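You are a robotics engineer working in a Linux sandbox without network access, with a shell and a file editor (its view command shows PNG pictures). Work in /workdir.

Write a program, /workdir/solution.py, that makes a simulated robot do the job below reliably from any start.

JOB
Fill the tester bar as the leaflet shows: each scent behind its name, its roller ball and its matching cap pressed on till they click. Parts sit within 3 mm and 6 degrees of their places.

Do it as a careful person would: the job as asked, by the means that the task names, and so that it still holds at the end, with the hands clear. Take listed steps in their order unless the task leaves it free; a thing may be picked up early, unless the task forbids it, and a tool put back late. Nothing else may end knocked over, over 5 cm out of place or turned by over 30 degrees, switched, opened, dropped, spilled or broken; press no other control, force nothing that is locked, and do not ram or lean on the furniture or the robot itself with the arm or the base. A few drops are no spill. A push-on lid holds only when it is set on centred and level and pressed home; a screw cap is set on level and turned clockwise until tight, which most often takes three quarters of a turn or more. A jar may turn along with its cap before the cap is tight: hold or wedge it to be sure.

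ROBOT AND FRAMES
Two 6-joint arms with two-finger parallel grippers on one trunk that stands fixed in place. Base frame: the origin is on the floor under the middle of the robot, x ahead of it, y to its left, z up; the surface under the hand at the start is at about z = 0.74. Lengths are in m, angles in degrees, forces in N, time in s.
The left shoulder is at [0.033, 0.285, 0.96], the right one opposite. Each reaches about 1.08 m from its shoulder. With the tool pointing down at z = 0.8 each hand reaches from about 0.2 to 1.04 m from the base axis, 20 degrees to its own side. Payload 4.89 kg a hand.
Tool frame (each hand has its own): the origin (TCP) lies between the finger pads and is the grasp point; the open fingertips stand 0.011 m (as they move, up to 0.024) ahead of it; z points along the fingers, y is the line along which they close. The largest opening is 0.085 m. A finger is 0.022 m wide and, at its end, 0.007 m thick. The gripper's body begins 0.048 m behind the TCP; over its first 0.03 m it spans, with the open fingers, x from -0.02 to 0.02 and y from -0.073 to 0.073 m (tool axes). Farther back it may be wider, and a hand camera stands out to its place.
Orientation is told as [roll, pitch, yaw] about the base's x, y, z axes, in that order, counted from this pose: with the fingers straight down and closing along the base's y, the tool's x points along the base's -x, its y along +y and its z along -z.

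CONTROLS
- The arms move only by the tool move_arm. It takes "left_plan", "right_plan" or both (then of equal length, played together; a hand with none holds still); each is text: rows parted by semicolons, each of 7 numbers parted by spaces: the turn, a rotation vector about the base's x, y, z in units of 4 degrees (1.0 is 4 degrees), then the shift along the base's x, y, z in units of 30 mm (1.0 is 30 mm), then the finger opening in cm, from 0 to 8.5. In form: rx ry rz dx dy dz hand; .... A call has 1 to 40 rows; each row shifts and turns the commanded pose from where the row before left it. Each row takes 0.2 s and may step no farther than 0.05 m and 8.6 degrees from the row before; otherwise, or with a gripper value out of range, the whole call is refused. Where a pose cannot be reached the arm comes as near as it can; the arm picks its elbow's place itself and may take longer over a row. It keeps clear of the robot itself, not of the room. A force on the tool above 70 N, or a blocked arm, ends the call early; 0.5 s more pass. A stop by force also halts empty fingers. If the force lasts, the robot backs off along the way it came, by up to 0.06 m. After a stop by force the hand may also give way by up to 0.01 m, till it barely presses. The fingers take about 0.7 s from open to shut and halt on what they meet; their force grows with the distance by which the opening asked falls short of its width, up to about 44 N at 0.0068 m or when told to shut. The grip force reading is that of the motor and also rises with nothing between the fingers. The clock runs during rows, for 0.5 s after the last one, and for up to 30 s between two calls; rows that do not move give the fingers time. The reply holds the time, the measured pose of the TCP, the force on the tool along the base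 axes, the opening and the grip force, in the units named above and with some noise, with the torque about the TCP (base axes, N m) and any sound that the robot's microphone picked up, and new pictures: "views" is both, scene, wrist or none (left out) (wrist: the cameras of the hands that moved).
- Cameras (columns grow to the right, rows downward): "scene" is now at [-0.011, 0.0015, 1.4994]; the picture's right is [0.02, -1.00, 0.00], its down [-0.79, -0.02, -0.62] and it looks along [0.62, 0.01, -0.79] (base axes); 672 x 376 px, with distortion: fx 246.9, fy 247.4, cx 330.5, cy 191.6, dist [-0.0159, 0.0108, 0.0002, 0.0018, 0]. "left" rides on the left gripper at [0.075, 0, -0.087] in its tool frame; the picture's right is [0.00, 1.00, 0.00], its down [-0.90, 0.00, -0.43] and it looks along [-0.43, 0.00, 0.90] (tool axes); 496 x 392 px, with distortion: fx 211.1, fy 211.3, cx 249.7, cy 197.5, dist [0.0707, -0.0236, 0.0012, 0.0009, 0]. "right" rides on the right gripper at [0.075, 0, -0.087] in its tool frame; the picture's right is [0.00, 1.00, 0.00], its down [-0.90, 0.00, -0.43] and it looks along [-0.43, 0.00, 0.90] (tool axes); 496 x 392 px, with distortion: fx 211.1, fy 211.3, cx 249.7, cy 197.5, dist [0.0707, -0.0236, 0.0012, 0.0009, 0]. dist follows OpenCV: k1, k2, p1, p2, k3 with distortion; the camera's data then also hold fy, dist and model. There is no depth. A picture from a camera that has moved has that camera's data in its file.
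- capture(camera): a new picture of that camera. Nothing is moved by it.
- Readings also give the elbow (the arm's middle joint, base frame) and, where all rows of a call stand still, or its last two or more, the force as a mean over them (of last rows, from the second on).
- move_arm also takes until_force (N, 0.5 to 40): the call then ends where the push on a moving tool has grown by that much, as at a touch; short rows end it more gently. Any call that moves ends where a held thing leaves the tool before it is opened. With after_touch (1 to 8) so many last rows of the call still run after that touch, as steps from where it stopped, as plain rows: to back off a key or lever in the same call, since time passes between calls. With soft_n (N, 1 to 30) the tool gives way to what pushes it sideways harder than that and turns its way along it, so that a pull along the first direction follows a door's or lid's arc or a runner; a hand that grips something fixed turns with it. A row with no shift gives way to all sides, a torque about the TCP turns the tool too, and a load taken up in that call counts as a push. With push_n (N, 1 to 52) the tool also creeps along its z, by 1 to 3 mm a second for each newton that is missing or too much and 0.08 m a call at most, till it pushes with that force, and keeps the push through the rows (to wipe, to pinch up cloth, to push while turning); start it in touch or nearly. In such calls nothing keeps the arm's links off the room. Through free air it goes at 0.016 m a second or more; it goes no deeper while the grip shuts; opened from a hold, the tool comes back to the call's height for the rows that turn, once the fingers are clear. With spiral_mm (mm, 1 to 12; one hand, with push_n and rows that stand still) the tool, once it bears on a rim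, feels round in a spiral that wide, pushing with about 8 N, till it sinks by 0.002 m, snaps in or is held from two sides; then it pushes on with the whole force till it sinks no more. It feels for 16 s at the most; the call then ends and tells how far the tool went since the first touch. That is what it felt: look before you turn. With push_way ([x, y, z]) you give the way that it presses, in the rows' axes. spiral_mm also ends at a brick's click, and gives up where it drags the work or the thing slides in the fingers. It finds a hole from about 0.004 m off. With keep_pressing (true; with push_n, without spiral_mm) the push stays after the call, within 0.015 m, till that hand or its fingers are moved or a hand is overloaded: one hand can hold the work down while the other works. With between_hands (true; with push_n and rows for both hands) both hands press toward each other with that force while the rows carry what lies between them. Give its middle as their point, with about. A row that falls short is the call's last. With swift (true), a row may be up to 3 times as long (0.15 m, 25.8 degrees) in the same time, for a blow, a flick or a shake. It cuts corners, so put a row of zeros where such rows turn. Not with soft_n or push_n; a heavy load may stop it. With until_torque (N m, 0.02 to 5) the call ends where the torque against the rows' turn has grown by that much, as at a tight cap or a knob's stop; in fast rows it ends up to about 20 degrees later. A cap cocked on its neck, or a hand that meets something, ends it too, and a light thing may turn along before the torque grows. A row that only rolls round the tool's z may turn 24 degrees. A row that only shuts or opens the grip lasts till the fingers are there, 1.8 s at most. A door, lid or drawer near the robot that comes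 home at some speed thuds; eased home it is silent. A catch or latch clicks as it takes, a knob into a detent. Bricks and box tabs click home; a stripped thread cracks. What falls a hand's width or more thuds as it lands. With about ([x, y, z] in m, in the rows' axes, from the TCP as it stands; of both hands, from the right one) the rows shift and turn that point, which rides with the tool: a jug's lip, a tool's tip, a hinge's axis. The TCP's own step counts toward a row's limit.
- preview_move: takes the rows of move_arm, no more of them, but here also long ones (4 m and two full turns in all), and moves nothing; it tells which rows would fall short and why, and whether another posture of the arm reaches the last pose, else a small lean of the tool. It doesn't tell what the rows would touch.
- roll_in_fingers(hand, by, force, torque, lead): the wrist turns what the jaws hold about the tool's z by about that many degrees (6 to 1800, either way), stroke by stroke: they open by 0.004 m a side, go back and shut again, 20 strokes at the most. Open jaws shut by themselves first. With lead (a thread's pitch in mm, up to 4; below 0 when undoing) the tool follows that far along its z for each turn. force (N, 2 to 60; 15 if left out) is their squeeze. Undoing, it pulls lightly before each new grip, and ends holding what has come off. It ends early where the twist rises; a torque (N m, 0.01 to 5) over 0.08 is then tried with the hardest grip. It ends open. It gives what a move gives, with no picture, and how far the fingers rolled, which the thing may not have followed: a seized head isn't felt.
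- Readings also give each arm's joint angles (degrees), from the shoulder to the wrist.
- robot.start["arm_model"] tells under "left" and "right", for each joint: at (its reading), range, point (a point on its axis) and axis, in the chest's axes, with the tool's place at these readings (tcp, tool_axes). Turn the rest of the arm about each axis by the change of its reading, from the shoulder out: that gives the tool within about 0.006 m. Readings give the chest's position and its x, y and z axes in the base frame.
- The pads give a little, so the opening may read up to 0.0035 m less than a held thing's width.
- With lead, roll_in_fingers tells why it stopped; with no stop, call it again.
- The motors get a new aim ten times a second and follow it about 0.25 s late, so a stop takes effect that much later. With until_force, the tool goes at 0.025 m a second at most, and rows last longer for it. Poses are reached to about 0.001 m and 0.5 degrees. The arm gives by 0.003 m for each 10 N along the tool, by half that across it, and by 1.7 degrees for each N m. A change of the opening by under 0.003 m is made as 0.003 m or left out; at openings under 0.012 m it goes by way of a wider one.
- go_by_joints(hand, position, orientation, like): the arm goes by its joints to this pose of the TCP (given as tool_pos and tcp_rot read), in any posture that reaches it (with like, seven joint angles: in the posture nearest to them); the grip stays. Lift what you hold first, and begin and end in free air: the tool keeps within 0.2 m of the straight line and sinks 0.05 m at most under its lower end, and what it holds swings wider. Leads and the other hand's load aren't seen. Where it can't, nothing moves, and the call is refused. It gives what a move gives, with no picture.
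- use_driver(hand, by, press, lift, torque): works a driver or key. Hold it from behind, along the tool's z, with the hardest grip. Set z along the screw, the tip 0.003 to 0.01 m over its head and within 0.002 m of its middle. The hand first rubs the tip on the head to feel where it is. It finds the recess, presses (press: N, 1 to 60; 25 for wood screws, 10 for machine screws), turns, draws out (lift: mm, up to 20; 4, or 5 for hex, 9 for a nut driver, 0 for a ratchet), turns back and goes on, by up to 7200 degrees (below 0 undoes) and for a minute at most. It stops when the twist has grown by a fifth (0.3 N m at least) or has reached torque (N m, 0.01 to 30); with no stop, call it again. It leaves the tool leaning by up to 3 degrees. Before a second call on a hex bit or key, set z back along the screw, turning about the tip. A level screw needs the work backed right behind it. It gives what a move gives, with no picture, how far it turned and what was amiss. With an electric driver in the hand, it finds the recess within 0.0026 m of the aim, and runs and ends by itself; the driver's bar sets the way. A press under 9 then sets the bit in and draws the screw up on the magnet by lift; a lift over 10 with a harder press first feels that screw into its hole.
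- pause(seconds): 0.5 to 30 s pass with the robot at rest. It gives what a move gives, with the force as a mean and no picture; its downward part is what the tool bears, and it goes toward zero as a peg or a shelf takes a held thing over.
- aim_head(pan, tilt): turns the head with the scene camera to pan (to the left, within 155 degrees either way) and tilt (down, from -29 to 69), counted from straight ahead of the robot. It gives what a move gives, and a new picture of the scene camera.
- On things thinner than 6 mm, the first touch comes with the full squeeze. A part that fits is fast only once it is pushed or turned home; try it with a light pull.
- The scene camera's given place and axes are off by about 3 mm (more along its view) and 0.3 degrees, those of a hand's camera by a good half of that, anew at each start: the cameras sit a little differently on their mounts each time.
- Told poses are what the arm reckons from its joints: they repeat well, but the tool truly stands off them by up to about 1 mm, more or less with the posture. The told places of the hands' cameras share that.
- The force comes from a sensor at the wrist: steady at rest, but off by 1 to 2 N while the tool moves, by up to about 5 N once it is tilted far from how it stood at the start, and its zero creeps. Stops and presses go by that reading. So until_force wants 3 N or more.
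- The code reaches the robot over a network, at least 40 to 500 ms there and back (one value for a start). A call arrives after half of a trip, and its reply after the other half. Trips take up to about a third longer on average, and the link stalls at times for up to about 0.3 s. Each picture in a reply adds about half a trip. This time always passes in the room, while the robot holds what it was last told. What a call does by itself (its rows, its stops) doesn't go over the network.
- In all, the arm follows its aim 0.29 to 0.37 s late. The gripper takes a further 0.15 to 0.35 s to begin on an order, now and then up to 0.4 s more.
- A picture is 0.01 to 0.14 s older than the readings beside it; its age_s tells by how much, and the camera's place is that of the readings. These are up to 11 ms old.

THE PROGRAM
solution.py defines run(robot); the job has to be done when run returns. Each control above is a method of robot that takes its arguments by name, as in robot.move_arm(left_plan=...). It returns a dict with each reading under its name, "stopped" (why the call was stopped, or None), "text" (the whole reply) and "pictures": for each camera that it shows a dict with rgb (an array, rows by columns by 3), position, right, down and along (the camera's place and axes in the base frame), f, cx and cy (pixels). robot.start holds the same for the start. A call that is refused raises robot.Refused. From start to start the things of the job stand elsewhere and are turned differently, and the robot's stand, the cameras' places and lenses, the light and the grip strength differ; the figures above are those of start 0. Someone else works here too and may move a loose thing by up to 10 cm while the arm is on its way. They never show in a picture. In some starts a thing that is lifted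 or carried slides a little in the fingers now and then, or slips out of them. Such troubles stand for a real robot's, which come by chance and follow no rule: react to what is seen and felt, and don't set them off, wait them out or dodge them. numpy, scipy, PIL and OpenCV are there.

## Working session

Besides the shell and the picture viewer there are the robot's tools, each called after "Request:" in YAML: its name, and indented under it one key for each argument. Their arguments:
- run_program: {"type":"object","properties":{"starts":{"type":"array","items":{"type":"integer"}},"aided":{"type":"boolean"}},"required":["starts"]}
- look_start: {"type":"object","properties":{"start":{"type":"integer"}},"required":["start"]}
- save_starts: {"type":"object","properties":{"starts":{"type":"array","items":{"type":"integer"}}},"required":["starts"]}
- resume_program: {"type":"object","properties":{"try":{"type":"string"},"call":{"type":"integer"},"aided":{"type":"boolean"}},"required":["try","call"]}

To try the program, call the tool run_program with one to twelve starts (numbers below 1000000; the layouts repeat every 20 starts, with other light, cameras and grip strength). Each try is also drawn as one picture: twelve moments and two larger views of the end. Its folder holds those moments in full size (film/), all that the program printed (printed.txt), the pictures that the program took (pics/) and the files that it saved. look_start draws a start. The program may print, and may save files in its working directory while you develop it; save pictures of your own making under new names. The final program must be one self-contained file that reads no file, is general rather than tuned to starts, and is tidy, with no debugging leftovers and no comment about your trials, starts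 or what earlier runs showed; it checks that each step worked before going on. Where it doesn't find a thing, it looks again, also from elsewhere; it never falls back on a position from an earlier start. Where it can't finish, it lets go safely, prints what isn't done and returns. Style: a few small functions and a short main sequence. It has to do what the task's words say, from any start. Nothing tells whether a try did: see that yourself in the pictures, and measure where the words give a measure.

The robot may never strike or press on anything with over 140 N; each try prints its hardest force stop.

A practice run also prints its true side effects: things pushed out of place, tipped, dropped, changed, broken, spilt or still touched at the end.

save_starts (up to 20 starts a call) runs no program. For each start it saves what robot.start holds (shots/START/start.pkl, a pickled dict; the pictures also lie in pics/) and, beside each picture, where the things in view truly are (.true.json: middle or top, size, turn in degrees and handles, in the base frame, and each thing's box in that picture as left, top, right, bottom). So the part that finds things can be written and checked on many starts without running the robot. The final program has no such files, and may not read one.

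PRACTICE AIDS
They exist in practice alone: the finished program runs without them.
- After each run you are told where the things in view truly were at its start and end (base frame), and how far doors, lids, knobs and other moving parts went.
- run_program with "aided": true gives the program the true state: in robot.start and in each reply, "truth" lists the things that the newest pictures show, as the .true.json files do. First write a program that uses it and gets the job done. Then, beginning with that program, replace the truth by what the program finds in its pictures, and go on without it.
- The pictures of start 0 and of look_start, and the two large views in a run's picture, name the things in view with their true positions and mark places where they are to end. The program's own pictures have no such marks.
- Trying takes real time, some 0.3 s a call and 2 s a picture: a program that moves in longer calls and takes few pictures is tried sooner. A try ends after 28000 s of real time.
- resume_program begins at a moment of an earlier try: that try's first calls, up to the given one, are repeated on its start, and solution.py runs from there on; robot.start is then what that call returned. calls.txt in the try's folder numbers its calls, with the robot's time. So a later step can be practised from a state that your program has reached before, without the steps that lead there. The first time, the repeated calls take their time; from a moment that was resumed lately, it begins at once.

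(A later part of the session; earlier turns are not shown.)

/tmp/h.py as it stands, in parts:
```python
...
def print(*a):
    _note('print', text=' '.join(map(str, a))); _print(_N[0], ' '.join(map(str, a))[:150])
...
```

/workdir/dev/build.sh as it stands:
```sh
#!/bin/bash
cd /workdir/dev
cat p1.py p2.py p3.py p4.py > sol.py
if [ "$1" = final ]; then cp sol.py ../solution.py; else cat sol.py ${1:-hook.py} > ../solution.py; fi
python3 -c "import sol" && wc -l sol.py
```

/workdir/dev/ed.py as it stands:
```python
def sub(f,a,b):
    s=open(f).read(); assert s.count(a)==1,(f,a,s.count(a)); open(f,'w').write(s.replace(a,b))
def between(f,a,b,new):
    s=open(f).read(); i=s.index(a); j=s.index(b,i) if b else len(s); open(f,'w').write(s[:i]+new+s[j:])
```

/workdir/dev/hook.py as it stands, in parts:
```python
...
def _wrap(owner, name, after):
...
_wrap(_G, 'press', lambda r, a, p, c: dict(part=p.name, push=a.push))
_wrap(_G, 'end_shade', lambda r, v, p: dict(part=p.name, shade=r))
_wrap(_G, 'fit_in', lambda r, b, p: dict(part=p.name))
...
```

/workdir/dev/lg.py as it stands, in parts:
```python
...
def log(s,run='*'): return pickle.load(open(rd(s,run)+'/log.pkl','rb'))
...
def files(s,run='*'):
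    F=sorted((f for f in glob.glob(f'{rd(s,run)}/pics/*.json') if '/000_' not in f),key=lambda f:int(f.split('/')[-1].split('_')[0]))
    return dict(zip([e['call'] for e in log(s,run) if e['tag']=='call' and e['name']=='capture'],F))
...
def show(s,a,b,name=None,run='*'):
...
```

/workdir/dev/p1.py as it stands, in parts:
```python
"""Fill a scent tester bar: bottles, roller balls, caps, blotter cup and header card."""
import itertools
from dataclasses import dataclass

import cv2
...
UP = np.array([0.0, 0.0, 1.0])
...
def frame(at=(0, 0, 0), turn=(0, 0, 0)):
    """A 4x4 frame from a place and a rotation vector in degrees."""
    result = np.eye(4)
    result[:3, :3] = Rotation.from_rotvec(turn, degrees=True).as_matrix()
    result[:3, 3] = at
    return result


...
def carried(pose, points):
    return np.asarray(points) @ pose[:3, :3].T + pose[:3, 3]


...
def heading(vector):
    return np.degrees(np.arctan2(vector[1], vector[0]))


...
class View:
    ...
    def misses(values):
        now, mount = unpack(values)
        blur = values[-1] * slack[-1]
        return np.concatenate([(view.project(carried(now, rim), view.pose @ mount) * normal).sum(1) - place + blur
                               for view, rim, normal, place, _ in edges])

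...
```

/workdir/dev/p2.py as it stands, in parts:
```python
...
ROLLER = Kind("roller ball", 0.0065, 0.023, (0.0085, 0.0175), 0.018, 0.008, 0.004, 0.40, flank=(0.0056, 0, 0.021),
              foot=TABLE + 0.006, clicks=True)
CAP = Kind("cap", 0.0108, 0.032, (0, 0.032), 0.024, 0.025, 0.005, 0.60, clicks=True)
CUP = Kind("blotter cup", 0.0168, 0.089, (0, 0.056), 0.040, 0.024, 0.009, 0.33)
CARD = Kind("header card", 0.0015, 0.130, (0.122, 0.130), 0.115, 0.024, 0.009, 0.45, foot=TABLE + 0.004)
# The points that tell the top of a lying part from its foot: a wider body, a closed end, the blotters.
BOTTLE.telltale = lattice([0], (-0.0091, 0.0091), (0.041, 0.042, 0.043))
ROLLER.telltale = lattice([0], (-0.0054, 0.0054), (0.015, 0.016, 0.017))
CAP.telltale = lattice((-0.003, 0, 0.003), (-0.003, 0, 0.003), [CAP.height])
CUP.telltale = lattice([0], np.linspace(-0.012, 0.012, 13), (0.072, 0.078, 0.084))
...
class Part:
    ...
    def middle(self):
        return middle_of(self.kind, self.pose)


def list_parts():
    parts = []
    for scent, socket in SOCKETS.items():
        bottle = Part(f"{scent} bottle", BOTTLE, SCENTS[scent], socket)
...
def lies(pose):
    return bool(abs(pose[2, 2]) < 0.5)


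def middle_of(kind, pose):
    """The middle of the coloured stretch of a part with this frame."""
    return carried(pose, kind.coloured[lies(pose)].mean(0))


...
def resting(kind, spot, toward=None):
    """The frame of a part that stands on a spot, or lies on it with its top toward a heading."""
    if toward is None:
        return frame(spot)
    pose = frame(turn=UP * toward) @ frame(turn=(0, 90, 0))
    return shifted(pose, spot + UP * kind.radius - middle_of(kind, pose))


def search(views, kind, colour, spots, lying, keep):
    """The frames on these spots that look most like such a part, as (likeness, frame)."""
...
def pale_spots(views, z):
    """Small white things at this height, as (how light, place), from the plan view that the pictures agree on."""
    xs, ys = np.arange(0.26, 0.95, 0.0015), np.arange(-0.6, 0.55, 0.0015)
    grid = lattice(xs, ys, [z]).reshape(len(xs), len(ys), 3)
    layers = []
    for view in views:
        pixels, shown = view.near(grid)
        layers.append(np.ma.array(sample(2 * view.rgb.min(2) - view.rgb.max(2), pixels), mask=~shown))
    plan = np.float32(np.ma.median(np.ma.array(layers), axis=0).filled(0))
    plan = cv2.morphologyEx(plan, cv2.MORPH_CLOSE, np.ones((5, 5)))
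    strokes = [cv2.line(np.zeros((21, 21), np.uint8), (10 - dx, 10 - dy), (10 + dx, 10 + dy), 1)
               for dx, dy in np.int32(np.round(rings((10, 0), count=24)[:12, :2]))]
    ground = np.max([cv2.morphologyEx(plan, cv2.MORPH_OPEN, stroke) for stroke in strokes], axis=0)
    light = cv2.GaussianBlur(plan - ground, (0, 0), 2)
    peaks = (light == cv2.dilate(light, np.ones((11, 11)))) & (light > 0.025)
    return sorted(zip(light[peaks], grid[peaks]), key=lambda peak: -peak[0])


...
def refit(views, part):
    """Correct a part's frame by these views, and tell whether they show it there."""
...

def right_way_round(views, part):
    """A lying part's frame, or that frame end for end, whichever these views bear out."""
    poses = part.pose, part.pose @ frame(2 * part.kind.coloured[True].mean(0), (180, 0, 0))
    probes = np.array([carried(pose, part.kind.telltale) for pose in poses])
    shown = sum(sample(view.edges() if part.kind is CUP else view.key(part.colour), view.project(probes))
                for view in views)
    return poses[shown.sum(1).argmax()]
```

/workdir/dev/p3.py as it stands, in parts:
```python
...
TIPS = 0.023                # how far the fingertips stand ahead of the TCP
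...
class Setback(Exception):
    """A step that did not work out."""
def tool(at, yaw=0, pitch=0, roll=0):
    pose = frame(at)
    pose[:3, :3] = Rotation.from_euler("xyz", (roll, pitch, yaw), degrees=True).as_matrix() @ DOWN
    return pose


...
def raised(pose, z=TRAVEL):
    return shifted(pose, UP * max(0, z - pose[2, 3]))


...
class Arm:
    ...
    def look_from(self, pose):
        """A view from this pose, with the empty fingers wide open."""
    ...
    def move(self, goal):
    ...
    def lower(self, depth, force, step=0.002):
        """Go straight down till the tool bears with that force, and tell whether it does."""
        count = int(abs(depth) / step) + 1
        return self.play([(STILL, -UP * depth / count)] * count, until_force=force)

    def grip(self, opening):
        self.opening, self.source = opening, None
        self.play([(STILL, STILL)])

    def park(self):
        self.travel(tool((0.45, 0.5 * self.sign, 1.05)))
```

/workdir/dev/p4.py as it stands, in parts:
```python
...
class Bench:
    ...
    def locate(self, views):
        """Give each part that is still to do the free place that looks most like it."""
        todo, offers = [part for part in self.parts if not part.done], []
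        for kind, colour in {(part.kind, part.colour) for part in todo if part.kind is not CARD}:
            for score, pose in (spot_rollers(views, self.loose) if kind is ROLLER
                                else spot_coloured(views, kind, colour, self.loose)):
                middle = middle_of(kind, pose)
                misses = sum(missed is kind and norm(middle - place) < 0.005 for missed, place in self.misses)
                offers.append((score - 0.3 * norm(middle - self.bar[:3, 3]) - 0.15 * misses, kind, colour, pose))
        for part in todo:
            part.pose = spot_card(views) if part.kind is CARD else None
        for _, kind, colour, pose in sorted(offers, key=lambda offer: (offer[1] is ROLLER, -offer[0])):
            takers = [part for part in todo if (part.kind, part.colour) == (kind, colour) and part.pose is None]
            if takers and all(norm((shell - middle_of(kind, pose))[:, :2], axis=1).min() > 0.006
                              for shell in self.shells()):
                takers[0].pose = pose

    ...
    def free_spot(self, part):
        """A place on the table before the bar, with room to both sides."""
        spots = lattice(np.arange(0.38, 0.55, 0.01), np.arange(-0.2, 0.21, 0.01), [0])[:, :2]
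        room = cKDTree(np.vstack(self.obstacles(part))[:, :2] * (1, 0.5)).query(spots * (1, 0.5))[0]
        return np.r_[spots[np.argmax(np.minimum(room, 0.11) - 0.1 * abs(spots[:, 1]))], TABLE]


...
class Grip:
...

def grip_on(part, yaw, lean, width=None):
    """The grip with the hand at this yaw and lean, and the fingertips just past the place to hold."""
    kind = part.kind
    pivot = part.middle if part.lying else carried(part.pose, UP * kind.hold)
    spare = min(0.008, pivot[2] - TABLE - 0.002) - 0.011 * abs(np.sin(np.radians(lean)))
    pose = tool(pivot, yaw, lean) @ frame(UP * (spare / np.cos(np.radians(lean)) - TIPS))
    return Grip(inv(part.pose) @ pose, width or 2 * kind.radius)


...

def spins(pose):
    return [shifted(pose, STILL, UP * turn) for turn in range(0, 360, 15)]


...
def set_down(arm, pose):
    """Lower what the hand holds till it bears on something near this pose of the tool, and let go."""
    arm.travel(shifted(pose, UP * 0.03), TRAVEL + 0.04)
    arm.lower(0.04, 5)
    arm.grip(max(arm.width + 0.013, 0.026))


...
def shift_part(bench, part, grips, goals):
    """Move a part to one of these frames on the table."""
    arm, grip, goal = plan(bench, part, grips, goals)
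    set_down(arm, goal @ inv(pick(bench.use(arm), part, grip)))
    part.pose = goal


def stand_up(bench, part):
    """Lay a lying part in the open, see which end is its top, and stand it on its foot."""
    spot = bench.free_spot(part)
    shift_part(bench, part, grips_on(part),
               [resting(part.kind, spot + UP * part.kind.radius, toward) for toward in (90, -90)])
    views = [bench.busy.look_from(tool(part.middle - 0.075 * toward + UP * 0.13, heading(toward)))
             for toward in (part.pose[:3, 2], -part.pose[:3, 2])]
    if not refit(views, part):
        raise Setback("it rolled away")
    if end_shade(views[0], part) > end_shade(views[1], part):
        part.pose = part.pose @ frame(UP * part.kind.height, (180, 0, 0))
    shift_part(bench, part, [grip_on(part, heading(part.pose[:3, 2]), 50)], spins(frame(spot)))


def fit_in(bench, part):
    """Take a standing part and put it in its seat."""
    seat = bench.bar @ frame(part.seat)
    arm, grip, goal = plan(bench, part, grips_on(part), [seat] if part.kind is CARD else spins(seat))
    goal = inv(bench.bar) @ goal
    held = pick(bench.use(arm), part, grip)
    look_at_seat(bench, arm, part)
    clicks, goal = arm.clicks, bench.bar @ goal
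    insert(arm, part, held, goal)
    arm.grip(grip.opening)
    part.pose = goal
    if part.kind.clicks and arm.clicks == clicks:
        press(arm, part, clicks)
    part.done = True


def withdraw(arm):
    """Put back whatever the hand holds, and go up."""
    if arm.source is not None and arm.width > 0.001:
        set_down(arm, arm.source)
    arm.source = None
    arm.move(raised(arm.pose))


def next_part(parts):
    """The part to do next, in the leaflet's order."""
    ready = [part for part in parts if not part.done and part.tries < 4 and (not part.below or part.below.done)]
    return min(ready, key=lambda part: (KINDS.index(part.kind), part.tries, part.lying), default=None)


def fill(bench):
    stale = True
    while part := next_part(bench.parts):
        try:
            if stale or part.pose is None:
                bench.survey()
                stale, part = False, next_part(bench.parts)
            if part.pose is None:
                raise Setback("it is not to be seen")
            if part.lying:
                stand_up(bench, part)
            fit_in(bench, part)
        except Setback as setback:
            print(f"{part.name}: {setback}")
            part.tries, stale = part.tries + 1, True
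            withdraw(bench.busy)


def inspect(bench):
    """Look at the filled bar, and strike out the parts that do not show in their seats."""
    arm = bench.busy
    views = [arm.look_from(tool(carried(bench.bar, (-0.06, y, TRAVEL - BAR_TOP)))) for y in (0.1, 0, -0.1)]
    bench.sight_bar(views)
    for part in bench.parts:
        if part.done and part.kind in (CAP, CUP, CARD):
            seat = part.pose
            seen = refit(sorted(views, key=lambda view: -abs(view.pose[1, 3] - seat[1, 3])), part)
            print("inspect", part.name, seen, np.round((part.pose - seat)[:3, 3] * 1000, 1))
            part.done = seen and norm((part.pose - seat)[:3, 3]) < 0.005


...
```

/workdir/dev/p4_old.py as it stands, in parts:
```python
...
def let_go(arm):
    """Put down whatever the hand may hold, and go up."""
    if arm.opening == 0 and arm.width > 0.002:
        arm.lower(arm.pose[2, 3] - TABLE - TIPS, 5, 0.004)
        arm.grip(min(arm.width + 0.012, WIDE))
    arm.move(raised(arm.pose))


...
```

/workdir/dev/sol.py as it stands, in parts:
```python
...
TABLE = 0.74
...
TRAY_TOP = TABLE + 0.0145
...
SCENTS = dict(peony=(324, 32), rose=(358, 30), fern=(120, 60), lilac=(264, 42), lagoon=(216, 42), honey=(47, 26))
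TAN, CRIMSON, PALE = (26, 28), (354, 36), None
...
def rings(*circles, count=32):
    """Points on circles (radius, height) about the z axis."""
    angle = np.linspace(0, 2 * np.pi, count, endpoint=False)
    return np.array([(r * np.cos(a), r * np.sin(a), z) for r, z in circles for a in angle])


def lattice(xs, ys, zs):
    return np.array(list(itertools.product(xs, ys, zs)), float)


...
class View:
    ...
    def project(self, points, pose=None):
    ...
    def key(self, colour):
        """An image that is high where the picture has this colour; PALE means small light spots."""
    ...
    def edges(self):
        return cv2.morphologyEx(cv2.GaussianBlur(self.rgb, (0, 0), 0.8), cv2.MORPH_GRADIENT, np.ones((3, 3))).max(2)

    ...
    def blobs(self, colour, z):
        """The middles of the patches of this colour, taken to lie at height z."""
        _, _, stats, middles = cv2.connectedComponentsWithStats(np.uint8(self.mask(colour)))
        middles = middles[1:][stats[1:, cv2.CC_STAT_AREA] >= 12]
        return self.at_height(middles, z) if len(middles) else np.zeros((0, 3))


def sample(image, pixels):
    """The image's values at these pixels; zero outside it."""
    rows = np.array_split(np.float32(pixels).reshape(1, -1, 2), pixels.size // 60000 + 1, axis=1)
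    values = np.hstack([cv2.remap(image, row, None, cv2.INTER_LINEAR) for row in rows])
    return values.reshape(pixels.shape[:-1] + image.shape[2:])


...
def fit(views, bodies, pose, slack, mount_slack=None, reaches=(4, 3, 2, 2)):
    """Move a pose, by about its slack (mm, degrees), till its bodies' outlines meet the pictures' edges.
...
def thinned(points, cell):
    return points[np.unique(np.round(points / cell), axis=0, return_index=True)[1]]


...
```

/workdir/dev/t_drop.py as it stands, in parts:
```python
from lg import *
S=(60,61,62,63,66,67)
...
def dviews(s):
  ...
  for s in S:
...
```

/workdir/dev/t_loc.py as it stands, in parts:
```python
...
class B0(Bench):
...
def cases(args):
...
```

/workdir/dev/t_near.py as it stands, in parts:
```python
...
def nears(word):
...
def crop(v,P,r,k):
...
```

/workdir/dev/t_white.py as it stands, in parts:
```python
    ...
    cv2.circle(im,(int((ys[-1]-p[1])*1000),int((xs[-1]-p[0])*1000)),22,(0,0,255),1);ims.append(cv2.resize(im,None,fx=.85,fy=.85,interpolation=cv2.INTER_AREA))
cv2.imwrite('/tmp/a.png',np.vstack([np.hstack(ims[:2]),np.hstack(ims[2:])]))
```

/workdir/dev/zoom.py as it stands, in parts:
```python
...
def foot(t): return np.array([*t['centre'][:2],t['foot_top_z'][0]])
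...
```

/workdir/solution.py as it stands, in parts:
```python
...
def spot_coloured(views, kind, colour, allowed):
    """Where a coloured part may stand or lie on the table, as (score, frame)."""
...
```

```bash
cd /workdir/dev; python3 - <<'E'
from ed import *
between('p2.py','def pale_spots','def spot_card','''def pale_spots(views, z):
    """The small white things at this height, lightest first, from the plan view that the pictures agree on."""
    xs, ys = np.arange(0.26, 0.95, 0.0015), np.arange(-0.6, 0.55, 0.0015)
    grid = lattice(xs, ys, [z]).reshape(len(xs), len(ys), 3)
    layers = []
    for view in views:
        pixels, shown = view.near(grid)
        layers.append(np.ma.array(sample(2 * view.rgb.min(2) - view.rgb.max(2), pixels), mask=~shown))
    plan = np.float32(np.ma.median(np.ma.array(layers), axis=0).filled(0))
    plan = cv2.morphologyEx(plan, cv2.MORPH_CLOSE, np.ones((5, 5)))
    strokes = [cv2.line(np.zeros((21, 21), np.uint8), (10 - dx, 10 - dy), (10 + dx, 10 + dy), 1)
               for dx, dy in np.int32(np.round(rings((10, 0), count=24)[:12, :2]))]
    ground = np.max([cv2.morphologyEx(plan, cv2.MORPH_OPEN, stroke) for stroke in strokes], axis=0)
    light = cv2.GaussianBlur(plan - ground, (0, 0), 2)
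    peaks = (light == cv2.dilate(light, np.ones((11, 11)))) & (light > 0.01)
    return grid[peaks][np.argsort(-light[peaks])]


def spot_rollers(views, allowed):
    """Where roller balls may stand in their tray, or lie on it or on the table, as (score, frame)."""
    for floor, stances in ((TRAY_TOP, ((ROLLER.foot, False), (TRAY_TOP, True))), (TABLE, ((TABLE, True),))):
        spots = list(filter(allowed, pale_spots(views, floor + 0.008)))[:30]
        for spot, (z, lying) in itertools.product(spots, stances):
            near = [view for view in views if view.near(spot[None])[1].all()]
            for score, pose in search(near, ROLLER, PALE, [np.r_[spot[:2], z]], lying, 1):
                _, share, _ = fit(near, [(PALE, ROLLER.coloured[lying])], pose, (1, 1, 0.1, 0, 0, 1), reaches=(2,))
                if share > 0.4:
                    yield score + share, pose


''')
E
./build.sh; cat > t_feat.py <<'E'
from t_loc import *
for a,L,e,W,todo,bar in cases(sys.argv[1:]):
    b=B0();b.bar=bar;t=time.time();F=sorted(spot_rollers(W,b.loose),key=lambda f:-f[0]);t=time.time()-t;K=[]
    for sc,P in F:
        m=middle_of(ROLLER,P);tag=f"{sc:.2f}{'L' if lies(P) else 'S'}{m[2]*1000-740:.0f}"
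        k=[k for k in K if norm((m-k[0])[:2])<.0125]
        if k: k[0][1].append(tag)
        else: K.append((m,[tag]))
    print(a,'%.0fs'%t,' | '.join(f"{m[0]:.2f},{m[1]:.2f} "+'/'.join(tg[:2]) for m,tg in K),flush=True)
E
(python3 t_feat.py 48:1 61:d 62:d 53 67 60:d 40 41 > /tmp/l1.txt 2>&1 & python3 t_feat.py 63:d 67:d 66:d 42 43 44 45 49 > /tmp/l2.txt 2>&1; wait; cat /tmp/l1.txt /tmp/l2.txt)
```

```text
984 sol.py
48:1 7s 0.60,-0.23 1.56S19/0.96L21 | 0.58,-0.30 1.48S19 | 0.53,-0.31 1.47S19 | 0.62,-0.28 1.47S19 | 0.77,0.51 1.18L21 | 0.77,0.53 1.11L21 | 0.81,0.40 1.05L21 | 0.82,0.48 1.02L6 | 0.44,-0.10 0.98L7 | 0.78,0.33 0.93L21 | 0.79,0.43 0.92L20 | 0.83,0.42 0.92L21
61:d 7s 0.57,-0.36 1.56S19 | 0.59,-0.30 1.48S19/1.02L21 | 0.60,-0.34 1.44S20/1.37L21 | 0.64,-0.28 1.43S19 | 0.62,-0.29 1.34L21/1.25S19 | 0.95,-0.41 1.16S19/1.02L21 | 0.53,-0.41 1.14L7 | 0.35,-0.26 1.13L22 | 0.77,0.43 1.12L21 | 0.33,-0.23 1.11L21 | 0.72,0.37 1.03L22 | 0.73,0.28 1.01L21 | 0.74,0.38 1.00L21/0.93S19 | 0.72,0.43 0.97L21 | 0.96,-0.42 0.94L21/0.85S19
62:d 7s 0.63,-0.43 1.54S19/0.97L21 | 0.62,-0.48 1.54S19/0.92L21 | 0.58,-0.42 1.53S19 | 0.53,-0.45 1.52S20 | 0.54,-0.41 1.51S19/0.93L21 | 0.56,-0.46 1.48L21/1.31S20 | 0.85,0.32 1.13L21 | 0.77,0.36 1.09L21 | 0.79,0.28 1.03L21 | 0.80,0.34 1.01L21 | 0.82,0.34 0.99L21/0.90S19 | 0.78,0.18 0.99L21 | 0.77,0.33 0.84S19
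53 7s 0.66,-0.25 1.50S20/0.90L21 | 0.75,-0.27 1.50S19/0.96L21 | 0.71,-0.26 1.48S20/0.91L21 | 0.70,-0.31 1.45S19 | 0.65,-0.30 1.43S19/0.93L21 | 0.74,-0.32 1.39S19 | 0.77,0.37 1.25L22 | 0.82,0.48 1.14L21/1.03L7 | 0.77,0.48 1.07L21 | 0.78,0.33 0.99L21 | 0.82,0.43 0.96L21
67 7s 0.67,-0.30 1.35S20 | 0.63,-0.32 1.33S19/0.88L21 | 0.59,-0.33 1.31S19 | 0.61,-0.38 1.21S19 | 0.77,0.47 1.19L21 | 0.69,-0.34 1.19S19 | 0.81,0.38 1.11L21 | 0.65,-0.36 1.09S19 | 0.77,0.31 1.00L22 | 0.78,0.47 0.99L7
60:d 7s 0.54,-0.28 1.56S19/0.92L21 | 0.63,-0.25 1.53S19/0.98L21 | 0.60,-0.27 1.48L21/1.39S19 | 0.56,-0.33 1.46S19 | 0.65,-0.29 1.45L22/1.24S19 | 0.62,-0.31 1.35L21/1.33S19 | 0.77,0.48 1.15L21 | 0.75,0.49 0.97L6 | 0.73,0.48 0.93L21 | 0.74,0.43 0.93L20/0.84S19
40 6s 0.55,-0.29 1.66S19/1.00L21 | 0.63,-0.25 1.65S19/1.01L21 | 0.59,-0.27 1.60S19/1.09L21 | 0.65,-0.29 1.60S19/0.92L21 | 0.56,-0.33 1.56S19/0.96L21 | 0.61,-0.31 1.45S19 | 0.77,0.48 1.28L21/1.16L7 | 0.73,0.48 1.20L21
41 7s 0.55,-0.32 1.58S19/0.99L21 | 0.57,-0.36 1.53S19/0.93L21 | 0.66,-0.32 1.51S19 | 0.64,-0.28 1.39S19 | 0.59,-0.30 1.37S19/0.87L21 | 0.61,-0.34 1.33S19 | 0.77,0.43 1.06S19/1.04L7 | 0.75,0.28 1.06L21/0.91L7 | 0.75,0.38 0.93L21
63:d 7s 0.57,-0.25 1.72S19/1.03L21 | 0.58,-0.30 1.66S19 | 0.67,-0.29 1.65S19 | 0.61,-0.24 1.54S19/1.53L20 | 0.67,-0.24 1.45L21/1.32S19 | 0.66,-0.36 1.21L7 | 0.77,0.51 1.15L21 | 0.82,0.48 1.13L7/1.11L21 | 0.79,0.43 1.05L21 | 0.78,0.33 0.93L22/0.87S19 | 0.82,0.43 0.91S19
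67:d 7s 0.64,-0.32 1.41L21/1.35S19 | 0.73,-0.17 1.27L8 | 0.59,-0.33 1.22S19 | 0.69,-0.34 1.19S19 | 0.77,0.44 1.18L21 | 0.61,-0.38 1.14S19 | 0.65,-0.36 1.05S19 | 0.77,0.32 1.03L22
66:d 7s 0.54,-0.33 1.61S19/1.05L21 | 0.55,-0.28 1.61S19/0.96L21 | 0.59,-0.33 1.51S19 | 0.64,-0.30 1.50S19/0.93L21 | 0.56,-0.33 1.49L22/1.38S20 | 0.63,-0.34 1.40S19 | 0.41,-0.07 1.13L21 | 0.78,0.33 0.96L21 | 0.79,0.43 0.92L21
42 7s 0.54,-0.41 1.50S19 | 0.52,-0.45 1.47S19 | 0.58,-0.42 1.44S20 | 0.61,-0.48 1.41S19 | 0.57,-0.46 1.40S19 | 0.63,-0.43 1.34S19/0.91L21 | 0.82,0.33 1.07L7/1.03S19 | 0.79,0.33 1.07L7 | 0.80,0.25 0.98L21/0.93L21 | 0.82,0.28 0.95L21
43 7s 0.58,-0.30 1.41S19 | 0.57,-0.25 1.40S20 | 0.61,-0.25 1.35S20 | 0.67,-0.29 1.34S20 | 0.62,-0.29 1.28S19 | 0.78,0.52 1.25L21 | 0.66,-0.24 1.22S20 | 0.81,0.48 1.14L21 | 0.79,0.43 1.12L21 | 0.78,0.33 0.92L21
44 7s 0.65,-0.27 1.63S19/1.06L21 | 0.74,-0.24 1.63S20/1.03L21 | 0.70,-0.25 1.61S19/0.96L21 | 0.76,-0.28 1.57S19/0.95L21 | 0.67,-0.32 1.56S19 | 0.71,-0.30 1.53S19 | 0.78,0.52 1.13L7 | 0.77,0.51 1.10L21 | 0.79,0.43 1.04L21 | 0.82,0.48 0.97S19 | 0.77,0.33 0.93L21 | 0.78,0.44 0.86L6
45 7s 0.74,-0.19 1.77S20/1.07L21 | 0.65,-0.18 1.67S19/0.99L21 | 0.74,-0.24 1.65S19/1.00L21 | 0.70,-0.19 1.61S20/0.94L21 | 0.69,-0.23 1.60S20 | 0.65,-0.23 1.60S19/0.97L21 | 0.82,0.53 1.18L21/1.02S19 | 0.78,0.53 0.97L21 | 0.79,0.48 0.94S19/0.93L21
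49 7s 0.60,-0.26 1.62S20/1.03L21 | 0.69,-0.28 1.54S19/0.91L21 | 0.59,-0.31 1.52S19/0.90L22 | 0.63,-0.32 1.47S19/0.89L21 | 0.64,-0.27 1.47S19/0.98L21 | 0.68,-0.33 1.43S19/0.91L21 | 0.87,0.49 1.07L6 | 0.81,0.43 1.03L21 | 0.83,0.49 1.01L6 | 0.53,0.41 0.99L20 | 0.53,0.46 0.94L21
```

```bash
cd /workdir/dev; python3 - <<'E'
from ed import *
sub('p2.py','''    return grid[peaks][np.argsort(-light[peaks])]
''','''    return sorted(zip(light[peaks], grid[peaks]), key=lambda peak: -peak[0])
''')
sub('p2.py','The small white things at this height, lightest first, from the plan view that the pictures agree on.','Small white things at this height, as (how light, place), from the plan view that the pictures agree on.')
between('p2.py','def spot_rollers','def spot_card','''def spot_rollers(views, allowed):
    """Where roller balls may stand in their tray, or lie on it or on the table, as (score, frame)."""
    for floor in (TRAY_TOP, TABLE):
        for light, spot in [peak for peak in pale_spots(views, floor + 0.008) if allowed(peak[1])][:30]:
            near = [view for view in views if view.near(spot[None])[1].all()]
            found = search(near, ROLLER, PALE, [np.r_[spot[:2], floor]], True, 1)
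            if floor == TRAY_TOP and not any(score > 0.66 for score, _ in found):
                found = search(near, ROLLER, PALE, [np.r_[spot[:2], ROLLER.foot]], False, 1)
            for score, pose in found:
                _, share, _ = fit(near, [(PALE, ROLLER.coloured[lies(pose)])], pose, (1, 1, 0.1, 0, 0, 1), reaches=(2,))
                if share > 0.4:
                    yield score + share + 2 * light, pose


''')
E
./build.sh; sed -i "s/tag=f\"{sc:.2f}{/tag=f\"{sc:.2f}({likeness(W,ROLLER,PALE,P):.2f}){/" t_feat.py
(python3 t_feat.py 48:1 61:d 62:d 53 67 60:d 40 41 > /tmp/l1.txt 2>&1 & python3 t_feat.py 63:d 67:d 66:d 42 43 44 45 49 > /tmp/l2.txt 2>&1; wait; cat /tmp/l1.txt /tmp/l2.txt | cut -c1-330)
```

```text
986 sol.py
48:1 7s 0.60,-0.23 1.83(0.81)S19 | 0.53,-0.31 1.70(0.77)S19 | 0.58,-0.30 1.67(0.76)S19 | 0.62,-0.28 1.65(0.74)S19 | 0.44,-0.10 1.12(0.44)L7 | 0.82,0.48 1.06(0.55)L6
61:d 7s 0.61,-0.34 2.08(0.77)L21 | 0.62,-0.29 1.90(0.71)L21/1.25(0.58)L7 | 0.57,-0.36 1.79(0.76)S19 | 0.64,-0.28 1.71(0.69)S19 | 0.59,-0.30 1.67(0.67)S19 | 0.53,-0.41 1.30(0.58)L7 | 0.95,-0.41 1.22(0.26)S19 | 0.33,-0.23 1.18(0.66)L21 | 0.74,0.38 0.97(0.41)S19 | 0.95,-0.43 0.90(0.35)S19
62:d 7s 0.56,-0.46 2.26(0.76)L21 | 0.54,-0.41 1.82(0.81)S19 | 0.53,-0.45 1.78(0.76)S20 | 0.62,-0.48 1.77(0.72)S19 | 0.58,-0.42 1.76(0.79)S19 | 0.63,-0.43 1.76(0.71)S19 | 0.82,0.33 1.00(0.52)S19 | 0.77,0.33 0.98(0.42)S19
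53 7s 0.66,-0.25 1.75(0.77)S20 | 0.75,-0.27 1.72(0.70)S19 | 0.71,-0.26 1.67(0.77)S20 | 0.70,-0.31 1.64(0.72)S19 | 0.65,-0.30 1.63(0.71)S19 | 0.74,-0.32 1.55(0.60)S19 | 0.82,0.49 1.12(0.59)L7
67 8s 0.63,-0.32 1.52(0.72)S19 | 0.59,-0.33 1.52(0.68)S19 | 0.67,-0.30 1.51(0.66)S20 | 0.61,-0.38 1.32(0.52)S19 | 0.69,-0.34 1.28(0.55)S19 | 0.65,-0.36 1.18(0.49)S19 | 0.78,0.47 1.04(0.46)L7
60:d 7s 0.60,-0.27 2.21(0.70)L21/1.37(0.55)L7 | 0.65,-0.29 2.07(0.73)L22 | 0.54,-0.28 1.85(0.81)S19 | 0.63,-0.25 1.78(0.73)S19 | 0.56,-0.33 1.64(0.74)S19 | 0.62,-0.31 1.47(0.71)L21/1.25(0.53)L7 | 0.75,0.49 1.04(0.53)L6 | 0.75,0.43 0.89(0.42)S19
40 7s 0.55,-0.29 2.00(0.84)S19 | 0.63,-0.25 1.97(0.81)S19 | 0.65,-0.29 1.88(0.75)S19 | 0.59,-0.27 1.87(0.80)S19 | 0.56,-0.33 1.74(0.75)S19 | 0.61,-0.31 1.65(0.71)S19 | 0.77,0.48 1.34(0.63)L21/1.22(0.60)L7 | 0.73,0.48 1.27(0.63)L21
41 7s 0.55,-0.32 1.90(0.81)S19 | 0.57,-0.36 1.82(0.75)S19 | 0.66,-0.32 1.77(0.73)S19 | 0.59,-0.30 1.68(0.75)S19 | 0.64,-0.28 1.64(0.72)S19 | 0.61,-0.34 1.55(0.69)S19 | 0.77,0.43 1.19(0.55)S19/1.12(0.57)L7 | 0.75,0.28 0.98(0.44)L7
63:d 7s 0.61,-0.24 2.41(0.79)L20 | 0.57,-0.25 2.14(0.90)S19 | 0.58,-0.30 2.00(0.85)S19 | 0.67,-0.29 1.98(0.84)S19 | 0.67,-0.24 1.78(0.74)L21/1.05(0.51)L7 | 0.66,-0.36 1.40(0.49)L7 | 0.82,0.48 1.19(0.59)L7 | 0.82,0.43 1.02(0.42)S19 | 0.78,0.33 0.94(0.41)S19
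67:d 7s 0.64,-0.32 2.12(0.72)L21 | 0.73,-0.17 1.46(0.60)L8 | 0.59,-0.33 1.37(0.64)S19 | 0.69,-0.34 1.32(0.54)S19 | 0.61,-0.38 1.24(0.54)S19 | 0.65,-0.36 1.11(0.46)S19
66:d 7s 0.55,-0.28 1.91(0.86)S19 | 0.56,-0.33 1.89(0.83)L22 | 0.54,-0.33 1.82(0.85)S19 | 0.64,-0.30 1.74(0.77)S19 | 0.59,-0.33 1.67(0.75)S19 | 0.63,-0.34 1.58(0.73)S19
42 7s 0.54,-0.41 1.76(0.79)S19 | 0.52,-0.45 1.73(0.74)S19 | 0.58,-0.42 1.62(0.77)S20 | 0.57,-0.46 1.62(0.74)S19 | 0.61,-0.48 1.60(0.71)S19 | 0.63,-0.43 1.50(0.66)S19 | 0.82,0.33 1.16(0.58)L7/1.15(0.53)S19 | 0.79,0.33 1.12(0.56)L7
43 7s 0.57,-0.25 1.67(0.77)S20 | 0.58,-0.30 1.63(0.77)S19 | 0.61,-0.25 1.57(0.68)S20 | 0.67,-0.29 1.57(0.68)S20 | 0.62,-0.29 1.43(0.65)S19 | 0.66,-0.24 1.41(0.64)S20 | 0.81,0.48 1.18(0.61)L21
44 8s 0.65,-0.27 1.92(0.84)S19 | 0.74,-0.24 1.89(0.80)S20 | 0.70,-0.25 1.86(0.80)S19 | 0.76,-0.28 1.81(0.70)S19 | 0.67,-0.32 1.77(0.75)S19 | 0.71,-0.30 1.73(0.74)S19 | 0.78,0.52 1.18(0.57)L7 | 0.82,0.48 1.07(0.50)S19 | 0.78,0.44 0.91(0.41)L6
45 7s 0.74,-0.19 2.12(0.85)S20 | 0.65,-0.18 2.05(0.83)S19 | 0.74,-0.24 2.00(0.82)S19 | 0.65,-0.23 1.95(0.81)S19 | 0.70,-0.19 1.94(0.81)S20 | 0.69,-0.23 1.84(0.82)S20 | 0.82,0.53 1.25(0.61)L21 | 0.79,0.48 1.07(0.42)S19
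49 7s 0.60,-0.26 1.88(0.82)S20 | 0.69,-0.28 1.80(0.73)S19 | 0.59,-0.31 1.77(0.79)S19 | 0.63,-0.32 1.71(0.74)S19 | 0.64,-0.27 1.68(0.77)S19 | 0.68,-0.33 1.67(0.68)S19 | 0.87,0.49 1.15(0.56)L6 | 0.83,0.49 1.09(0.56)L6
```

```bash
cd /workdir/dev; python3 - <<'E'
from lg import *
for s in (48,54):
    L=log(s);n=[e['call'] for e in L if e['tag']=='print'][0];show(s,n-3,n+3)
E
```

```text
243 mov l t413 [0.5146, -0.2681, 0.8243] [0.2, -0.1, -45.0] F[1.3, 0.8, 0.6] w0.0257
244 mov l t417 [0.5143, -0.2681, 0.7782] [0.2, -0.1, -45.0] F[0.5, 0.9, 0.0] w0.0257 uf8
245 mov l t419 [0.5144, -0.2681, 0.7784] [0.2, -0.1, -45.0] F[0.5, 0.5, 0.2] w0.0133
   * pick {'part': 'rose roller ball', 'held': [0.0005, 0.0, 0.0323, 0.0, 0.0, -1.0]}
246 mov l t420 [0.5139, -0.2678, 0.9543] [0.2, -0.3, -45.0] F[0.1, 0.4, -0.6] w0.0 STOP stopped in row 5 (left hand): the held thing left the tool; the commanded pose is now the measured one
   * print {'text': 'rose roller ball: stopped in row 5 (left hand): the held thing left the tool; the commanded pose is now the measured one'}
247 mov l t425 [0.416, 0.3274, 1.0007] [-0.1, 0.0, -0.2] F[0.9, -0.4, -0.4] w0.0848
248 cap l
249 mov l t427 [0.4451, 0.3561, 0.9997] [-0.1, 0.0, 0.3] F[0.6, -0.4, 0.3] w0.0848
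561 mov r t1236 [0.5908, -0.3035, 0.8405] [0.3, -0.2, -0.2] F[0.7, -0.3, 0.9] w0.0472
562 mov r t1240 [0.5917, -0.3034, 0.7949] [0.3, -0.2, -0.2] F[0.5, -0.3, 0.8] w0.0472 uf8
563 mov r t1242 [0.5918, -0.3033, 0.7951] [0.3, -0.3, -0.2] F[0.7, -0.4, 0.8] w0.0337
   * pick {'part': 'blotter cup', 'held': [0.0004, 0.0, 0.0548, -0.0, 0.0, -1.0]}
564 mov r t1244 [0.5912, -0.3031, 0.953] [0.3, -0.3, -0.2] F[0.9, -0.5, 1.0] w0.0 STOP stopped in row 4 (right hand): the held thing left the tool; the commanded pose is now the measured one
   * print {'text': 'blotter cup: stopped in row 4 (right hand): the held thing left the tool; the commanded pose is now the measured one'}
565 mov r t1246 [0.5917, -0.3032, 0.955] [0.3, -0.1, -0.2] F[0.7, -0.3, 0.6] w0.0
566 mov r t1248 [0.7953, -0.1995, 1.0005] [-0.1, -0.2, -0.2] F[0.7, 0.5, 0.8] w0.0848
567 cap r
```

```bash
cd /workdir/dev; python3 - <<'E'
from ed import *
between('p4.py','def grip_on(','def spins','''def grip_on(part, yaw, lean, pivot, width=None):
    """The grip with the hand at this yaw and lean, and the pads bearing round the pivot."""
    sin, cos = abs(np.sin(np.radians(lean))), np.cos(np.radians(lean))
    depth = min(0.008, part.kind.radius - 0.002) if part.lying else 0.008
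    inset = min(0.011, depth / (2 * sin)) if part.lying and lean else 0.011
    on_pad = np.sign(lean) * (inset - 0.011), 0, TIPS - (depth - inset * sin) / cos
    return Grip(inv(part.pose) @ tool(pivot, yaw, lean) @ inv(frame(on_pad)), width or 2 * part.kind.radius)


def grips_on(part):
    kind = part.kind
    if not part.lying:
        yaws = heading(part.pose[:3, 0]) + np.array([-90, 90]) if kind is CARD else range(-165, 166, 15)
        return [grip_on(part, yaw, lean, part.hold) for yaw in yaws for lean in (0, -12, 12, -24, 24)]
    along = heading(part.pose[:3, 2])
    by_sides = [grip_on(part, along + turn, lean, part.middle) for turn in (0, 180) for lean in (0, -15, 15, -30, 30)]
    by_ends = [grip_on(part, along + turn, 0, part.middle, kind.height) for turn in (90, 270)]
    return by_sides + by_ends if kind in (CAP, ROLLER) else by_sides


''')
sub('p2.py','''        return middle_of(self.kind, self.pose)
''','''        return middle_of(self.kind, self.pose)

    @property
    def hold(self):
        return carried(self.pose, UP * self.kind.hold)
''')
between('p4.py','def stand_up(','def fit_in','''def stand_up(bench, part):
    """Lay a lying part in the open, see which end is its top, and stand it on its foot."""
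    spot = bench.free_spot(part)
    shift_part(bench, part, grips_on(part), [resting(part.kind, spot, toward) for toward in (90, -90)])
    back, rise = (0.075, 0.13) if part.kind is CAP else (0, 0.085)
    views = [bench.busy.look_from(tool(part.middle - back * toward + UP * rise, heading(toward)))
             for toward in (part.pose[:3, 2], -part.pose[:3, 2])]
    if not refit(views, part):
        raise Setback("it rolled away")
    part.pose = right_way_round(views, part)
    shift_part(bench, part, [grip_on(part, heading(part.pose[:3, 2]), 50, part.hold)], spins(frame(spot)))


''')
between('p4.py','def withdraw(','def next_part','''def withdraw(arm):
    """Put back whatever the hand holds, or else set it down where it is, and go up."""
    with suppress(Setback):
        if arm.holds():
            set_down(arm, arm.source)
    with suppress(Setback):
        if arm.holds():
            arm.lower(arm.pose[2, 3] - TABLE, 5, 0.004)
            arm.let_go()
    arm.source = None
    arm.move(raised(arm.pose))


''')
sub('p4.py','''    arm.lower(0.04, 5)
    arm.grip(max(arm.width + 0.013, 0.026))
''','''    arm.lower(0.04, 5)
    arm.let_go()
''')
sub('p3.py','''    def park(self):''','''    def let_go(self):
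        self.grip(max(self.width + 0.013, 0.026))

    def holds(self):
        return self.source is not None and self.width > 0.001

    def park(self):''')
sub('p1.py','import itertools\n','import itertools\nfrom contextlib import suppress\n')
sub('p4.py','''            print(f"{part.name}: {setback}")
''','''            print(f"{part.name}: {setback}")
            if part.pose is not None:
                bench.misses.append((part.kind, part.middle))
''')
sub('p4.py','part.tries < 4','part.tries < 6')
sub('p4.py','''            print("inspect", part.name, seen, np.round((part.pose - seat)[:3, 3] * 1000, 1))
            part.done = seen and norm((part.pose - seat)[:3, 3]) < 0.005
''','''            part.done = seen and norm((part.pose - seat)[:3, 3]) < (0.01 if part.kind is CARD else 0.004)
''')
sub('p4.py','''        inspect(bench)
        bench.busy.park()
    except (Setback, robot.Refused) as setback:
        print(f"Stopped: {setback}")
''','''        inspect(bench)
    except (Setback, robot.Refused) as setback:
        print(f"Stopped: {setback}")
    for arm in bench.arms:
        with suppress(Setback, robot.Refused):
            withdraw(arm)
            arm.park()
''')
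sub('hook.py',"_wrap(_G, 'end_shade', lambda r, v, p: dict(part=p.name, shade=r))","_wrap(_G, 'right_way_round', lambda r, v, p: dict(part=p.name, pose=r, n=len(v)))")
E
./build.sh; cat t_end.py | head -30
```

```text
1007 sol.py
from zoom import *
from v_parts import *
import sys
ims=[];out=[]
for s in range(20,40):
    W=[V(s,n) for n in names(s,'sur_*')+names(s,'caps*')+names(s,'cal_*')];T=alltruth(s)
    t=[t for t in T if 'header' in t['name']][0];P,q=spot_card(W[:len(names(s,'sur_*'))])
    print(s,'card',None if P is None else (((P[:3,3]+[0,0,.065]-t['centre'])@P[:3,:3]*1000).round(1),round(heading(P[:,0])-90-t['yaw'],1)),round(q,2),end=' ')
    for t in T:
        if 'cap' in t['name'] and t['tilt']>45:
            r=max(((r,h) for h in SCENTS.values() for r in search(W,CAP,h,1,lambda p:norm(p-t['centre'])<.01,1)),key=lambda x:x[0][0]);P=r[0][1]
            e=[end_shade(W,CAP,P,k) for k in (0,1)]
            print('|',r[1][0],' '.join('%.2f(%d %.2f-%.2f)'%(np.average(a,weights=np.power(w,4)),len(a),min(a),max(a)) if a else '-' for a,w in e),end=' ')
    print()
```

```bash
cd /workdir/dev; sed -i 's/norm(middle - place) < 0.005/norm(middle - place) < 0.01/' p4.py; ./build.sh; cat > t_dir.py <<'E'
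from t_near import *
def shown(views,part):
    poses=part.pose,part.pose@frame(2*part.kind.coloured[True].mean(0),(180,0,0))
    probes=np.array([carried(p,part.kind.telltale) for p in poses])
    return poses,sum(sample(v.edges() if part.kind is CUP else v.key(part.colour),v.project(probes)) for v in views).mean(1)/len(views)
o=[]
for s in (40,41,42,43,44,45,48,49,50,52,53,54,55,57):
    L=log(s);E=[(i,e) for i,e in enumerate(L) if e['tag']=='end_shade']
    for (i,a),(j,b) in zip(E[::2],E[1::2]):
        rf=[x for x in L[:i] if x['tag']=='refit'][-1];ns=[n for n in files(s) if n<=a['call']][-2:]
        p=Part('',CAP,SCENTS[a['part'].split()[0]],None,pose=rf['pose']);P,sh=shown([view(s,n,L) for n in ns],p)
        o.append(f"{a['part'][:3]} {'ok' if (a['shade']>b['shade'])==(sh[1]>sh[0]) else 'BAD'} {sh.min()/sh.max():.2f}")
print(len(o),o)
for s,L,e in nears('cup'):
    g=dict(e['got']);W=dviews(s);c=np.array(e['t']['centre']);F=search(W,CUP,TAN,[sp for sp in [x*(1,1,0)+UP*TABLE for x in thinned(np.vstack([v.blobs(TAN,TABLE+.0168) for v in W]),.006)] if norm((sp-c)[:2])<.03],True,1)
    for i in g:
        p=Part('',CUP,TAN,None,pose=F[0][1]);v=[view(s,g[i],L)];ok=refit(v,p);P,sh=shown(v,p);print(s,i,ok,sh.round(3),((carried(P[sh.argmax()],UP*CUP.height/2)-c)*1000).round())
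E
python3 t_dir.py
```

```text
1007 sol.py
22 ['peo ok 0.72', 'fer ok 0.83', 'lil ok 0.96', 'peo ok 0.88', 'fer ok 0.90', 'fer ok 0.83', 'fer ok 0.87', 'lil ok 0.94', 'fer ok 0.96', 'lil ok 0.91', 'ros ok 0.88', 'lil ok 0.92', 'lag ok 0.92', 'fer ok 0.87', 'fer ok 0.87', 'lil ok 0.87', 'hon ok 0.87', 'fer ok 0.81', 'peo ok 0.94', 'hon ok 0.86', 'lil ok 1.00', 'fer ok 0.86']
61 2 True [0.098 0.092] [-12.  28.  -0.]
66 0 True [0.156 0.022] [-1.  0. -1.]
66 1 True [0.197 0.023] [-1.  1. -1.]
66 2 True [0.178 0.054] [-2.  1. -1.]
66 3 True [0.153 0.069] [-0.  1. -1.]
```

```bash
cd /workdir/dev; grep -n -A14 "def end_shade" ../runs/011_start50/solution.py; cat > t_dir2.py <<'E'
from t_loc import *
from t_near import crop
rows=[]
for a,L,e,W,todo,bar in cases(['61:d','54:1','66:d']):
    b=B0();b.bar=bar;sc,P=max(spot_coloured(W,CUP,TAN,b.loose),key=lambda f:f[0]);m=middle_of(CUP,P);row=[]
    for v in sorted([v for v in W if v.near(m[None])[1].all()],key=lambda v:norm((v.pose[:3,3]-m)[:2]))[:6]:
        poses=P,P@frame(2*CUP.coloured[True].mean(0),(180,0,0));probes=np.array([carried(p,CUP.telltale) for p in poses])
        print(a,sample(v.edges(),v.project(probes)).mean(1).round(3),end=' ');row.append(crop(v,m,60,1.6))
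    print();rows.append(np.hstack(row))
cv2.imwrite('/tmp/a.png',np.vstack(rows))
E
python3 t_dir2.py
```

```text
411:def end_shade(view, part):
412-    """How bright the middle of a lying part's nearer end is against its side."""
413-    kind = part.kind
414-    top = carried(inv(part.pose), view.pose[:3, 3])[2] > 0
415-    end = carried(part.pose, rings((0.002, kind.height * top), (0.005, kind.height * top), count=8))
416-    side = carried(part.pose, lattice([0], [0], np.linspace(0.2, 0.8, 9) * kind.height)) + UP * kind.radius
417-    end, side = (np.median(sample(view.rgb.max(2), view.project(points)[None])) for points in (end, side))
418-    return end / side
419-
420-
421-# ---------------------------------------------------------------- the arms
422-
423-WIDE = 0.085
424-TIPS = 0.023                # how far the fingertips stand ahead of the TCP
425-TRAVEL = TABLE + 0.215      # the height of the TCP at which a hand and its load clear the table's things
61:d [0.031 0.125] 61:d [0.039 0.123] 61:d [0.044 0.118] 61:d [0.049 0.107] 61:d [0.063 0.117] 61:d [0.062 0.005] 
54:1 [0.023 0.096] 54:1 [0.041 0.137] 54:1 [0.032 0.122] 54:1 [0.    0.085] 54:1 [0.062 0.194] 54:1 [0.062 0.174] 
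66:d [0.161 0.031] 66:d [0.141 0.023] 66:d [0.126 0.023] 66:d [0.101 0.061] 66:d [0.154 0.024] 66:d [0.202 0.025] 
```

View /tmp/a.png

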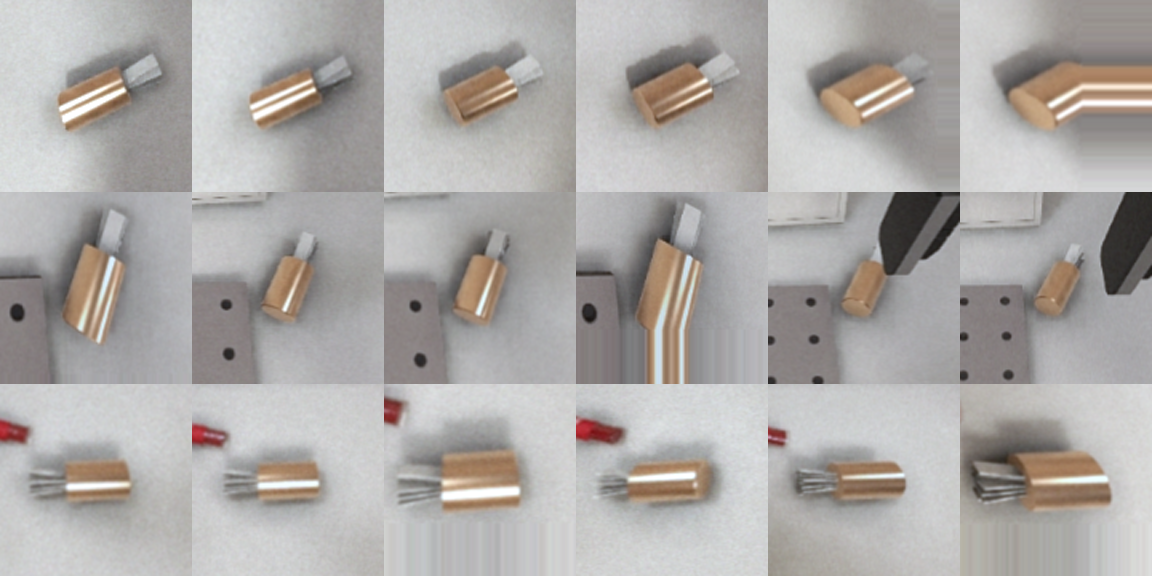

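```bash
cd /workdir/dev; python3 - <<'E'
from ed import *
between('p2.py','def right_way_round',None,'''def top_shows(view, part, pose):
    """How strongly a view shows the telltale of a lying part's top where this frame has it."""
    probes = view.project(carried(pose, part.kind.telltale))
    if part.kind is CAP:
        facing = carried(inv(pose), view.pose[:3, 3])[2] > 0
        return facing * np.median(sample(view.rgb.max(2), probes))
    return sample(view.edges() if part.kind is CUP else view.key(part.colour), probes).mean()


def right_way_round(views, part):
    """A lying part's frame, or that frame end for end, whichever these views bear out."""
    poses = part.pose, part.pose @ frame(2 * part.kind.coloured[True].mean(0), (180, 0, 0))
    return max(poses, key=lambda pose: sum(top_shows(view, part, pose) for view in views))
''')
sub('p2.py','CAP.telltale = lattice((-0.003, 0, 0.003), (-0.003, 0, 0.003), [CAP.height])','CAP.telltale = rings((0.002, CAP.height), (0.005, CAP.height), count=8)')
sub('p2.py','a wider body, a closed end, the blotters.','a wider body, a light closed end, the blotters.')
between('t_dir.py','    probes=np','o=[]','''    return poses,np.array([sum(top_shows(v,part,p) for v in views) for p in poses])
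''')
E
./build.sh; python3 t_dir.py | head -1
```

```text
1013 sol.py
22 ['peo ok 0.51', 'fer ok 0.17', 'lil ok 0.72', 'peo ok 0.33', 'fer ok 0.28', 'fer ok 0.20', 'fer ok 0.19', 'lil ok 0.69', 'fer ok 0.30', 'lil ok 0.26', 'ros ok 0.34', 'lil ok 0.40', 'lag ok 0.47', 'fer ok 0.53', 'fer ok 0.20', 'lil ok 0.19', 'hon ok 0.52', 'fer ok 0.17', 'peo ok 0.57', 'hon ok 0.57', 'lil ok 0.59', 'fer ok 0.22']
```

```bash
cd /workdir/dev; cat > t_dir3.py <<'E'
from t_near import *
rows=[];o=[]
for s in (40,41,42,43,44,45,48,49,50,52,53,54,55,57):
    L=log(s);E=[(i,e) for i,e in enumerate(L) if e['tag']=='end_shade']
    for (i,a),(j,b) in zip(E[::2],E[1::2]):
        rf=[x for x in L[:i] if x['tag']=='refit'][-1];ns=[n for n in files(s) if n<=a['call']][-2:];V=[view(s,n,L) for n in ns]
        p=Part('',CAP,SCENTS[a['part'].split()[0]],None,pose=rf['pose']);poses=p.pose,p.pose@frame(UP*.032,(180,0,0))
        r=[]
        for f in (lambda v:v.rgb.max(2),lambda v:v.rgb.min(2),lambda v:v.rgb.mean(2)):
            sh=np.array([np.median(sample(f(v),v.project(carried(P,CAP.telltale)))) for P in poses for v in V if carried(inv(P),v.pose[:3,3])[2]>0]);r.append(sh.min()/sh.max())
        q=min(a['shade'],b['shade'])/max(a['shade'],b['shade']);o.append([q]+r)
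        if r[0]>.55: rows.append(np.hstack([crop(v,p.middle,28,3) for v in V]))
print(np.round(o,2).T)
while len(rows)%3: rows.append(rows[0]*0)
cv2.imwrite('/tmp/a.png',np.vstack([np.hstack(rows[i:i+3]) for i in range(0,len(rows),3)]))
E
python3 t_dir3.py
```

```text
[[0.45 0.16 0.78 0.34 0.27 0.19 0.19 0.63 0.3  0.27 0.34 0.4  0.46 0.56 0.18 0.23 0.48 0.17 0.56 0.55 0.69 0.18]
 [0.51 0.17 0.72 0.33 0.28 0.2  0.19 0.69 0.3  0.26 0.34 0.4  0.47 0.53 0.2  0.19 0.52 0.17 0.57 0.57 0.59 0.22]
 [0.37 0.04 0.41 0.16 0.07 0.03 0.02 0.36 0.12 0.09 0.01 0.11 0.08 0.25 0.03 0.05 0.06 0.   0.46 0.04 0.29 0.03]
 [0.46 0.11 0.59 0.25 0.19 0.12 0.1  0.56 0.22 0.21 0.19 0.29 0.33 0.38 0.11 0.15 0.45 0.1  0.54 0.5  0.47 0.13]]
```

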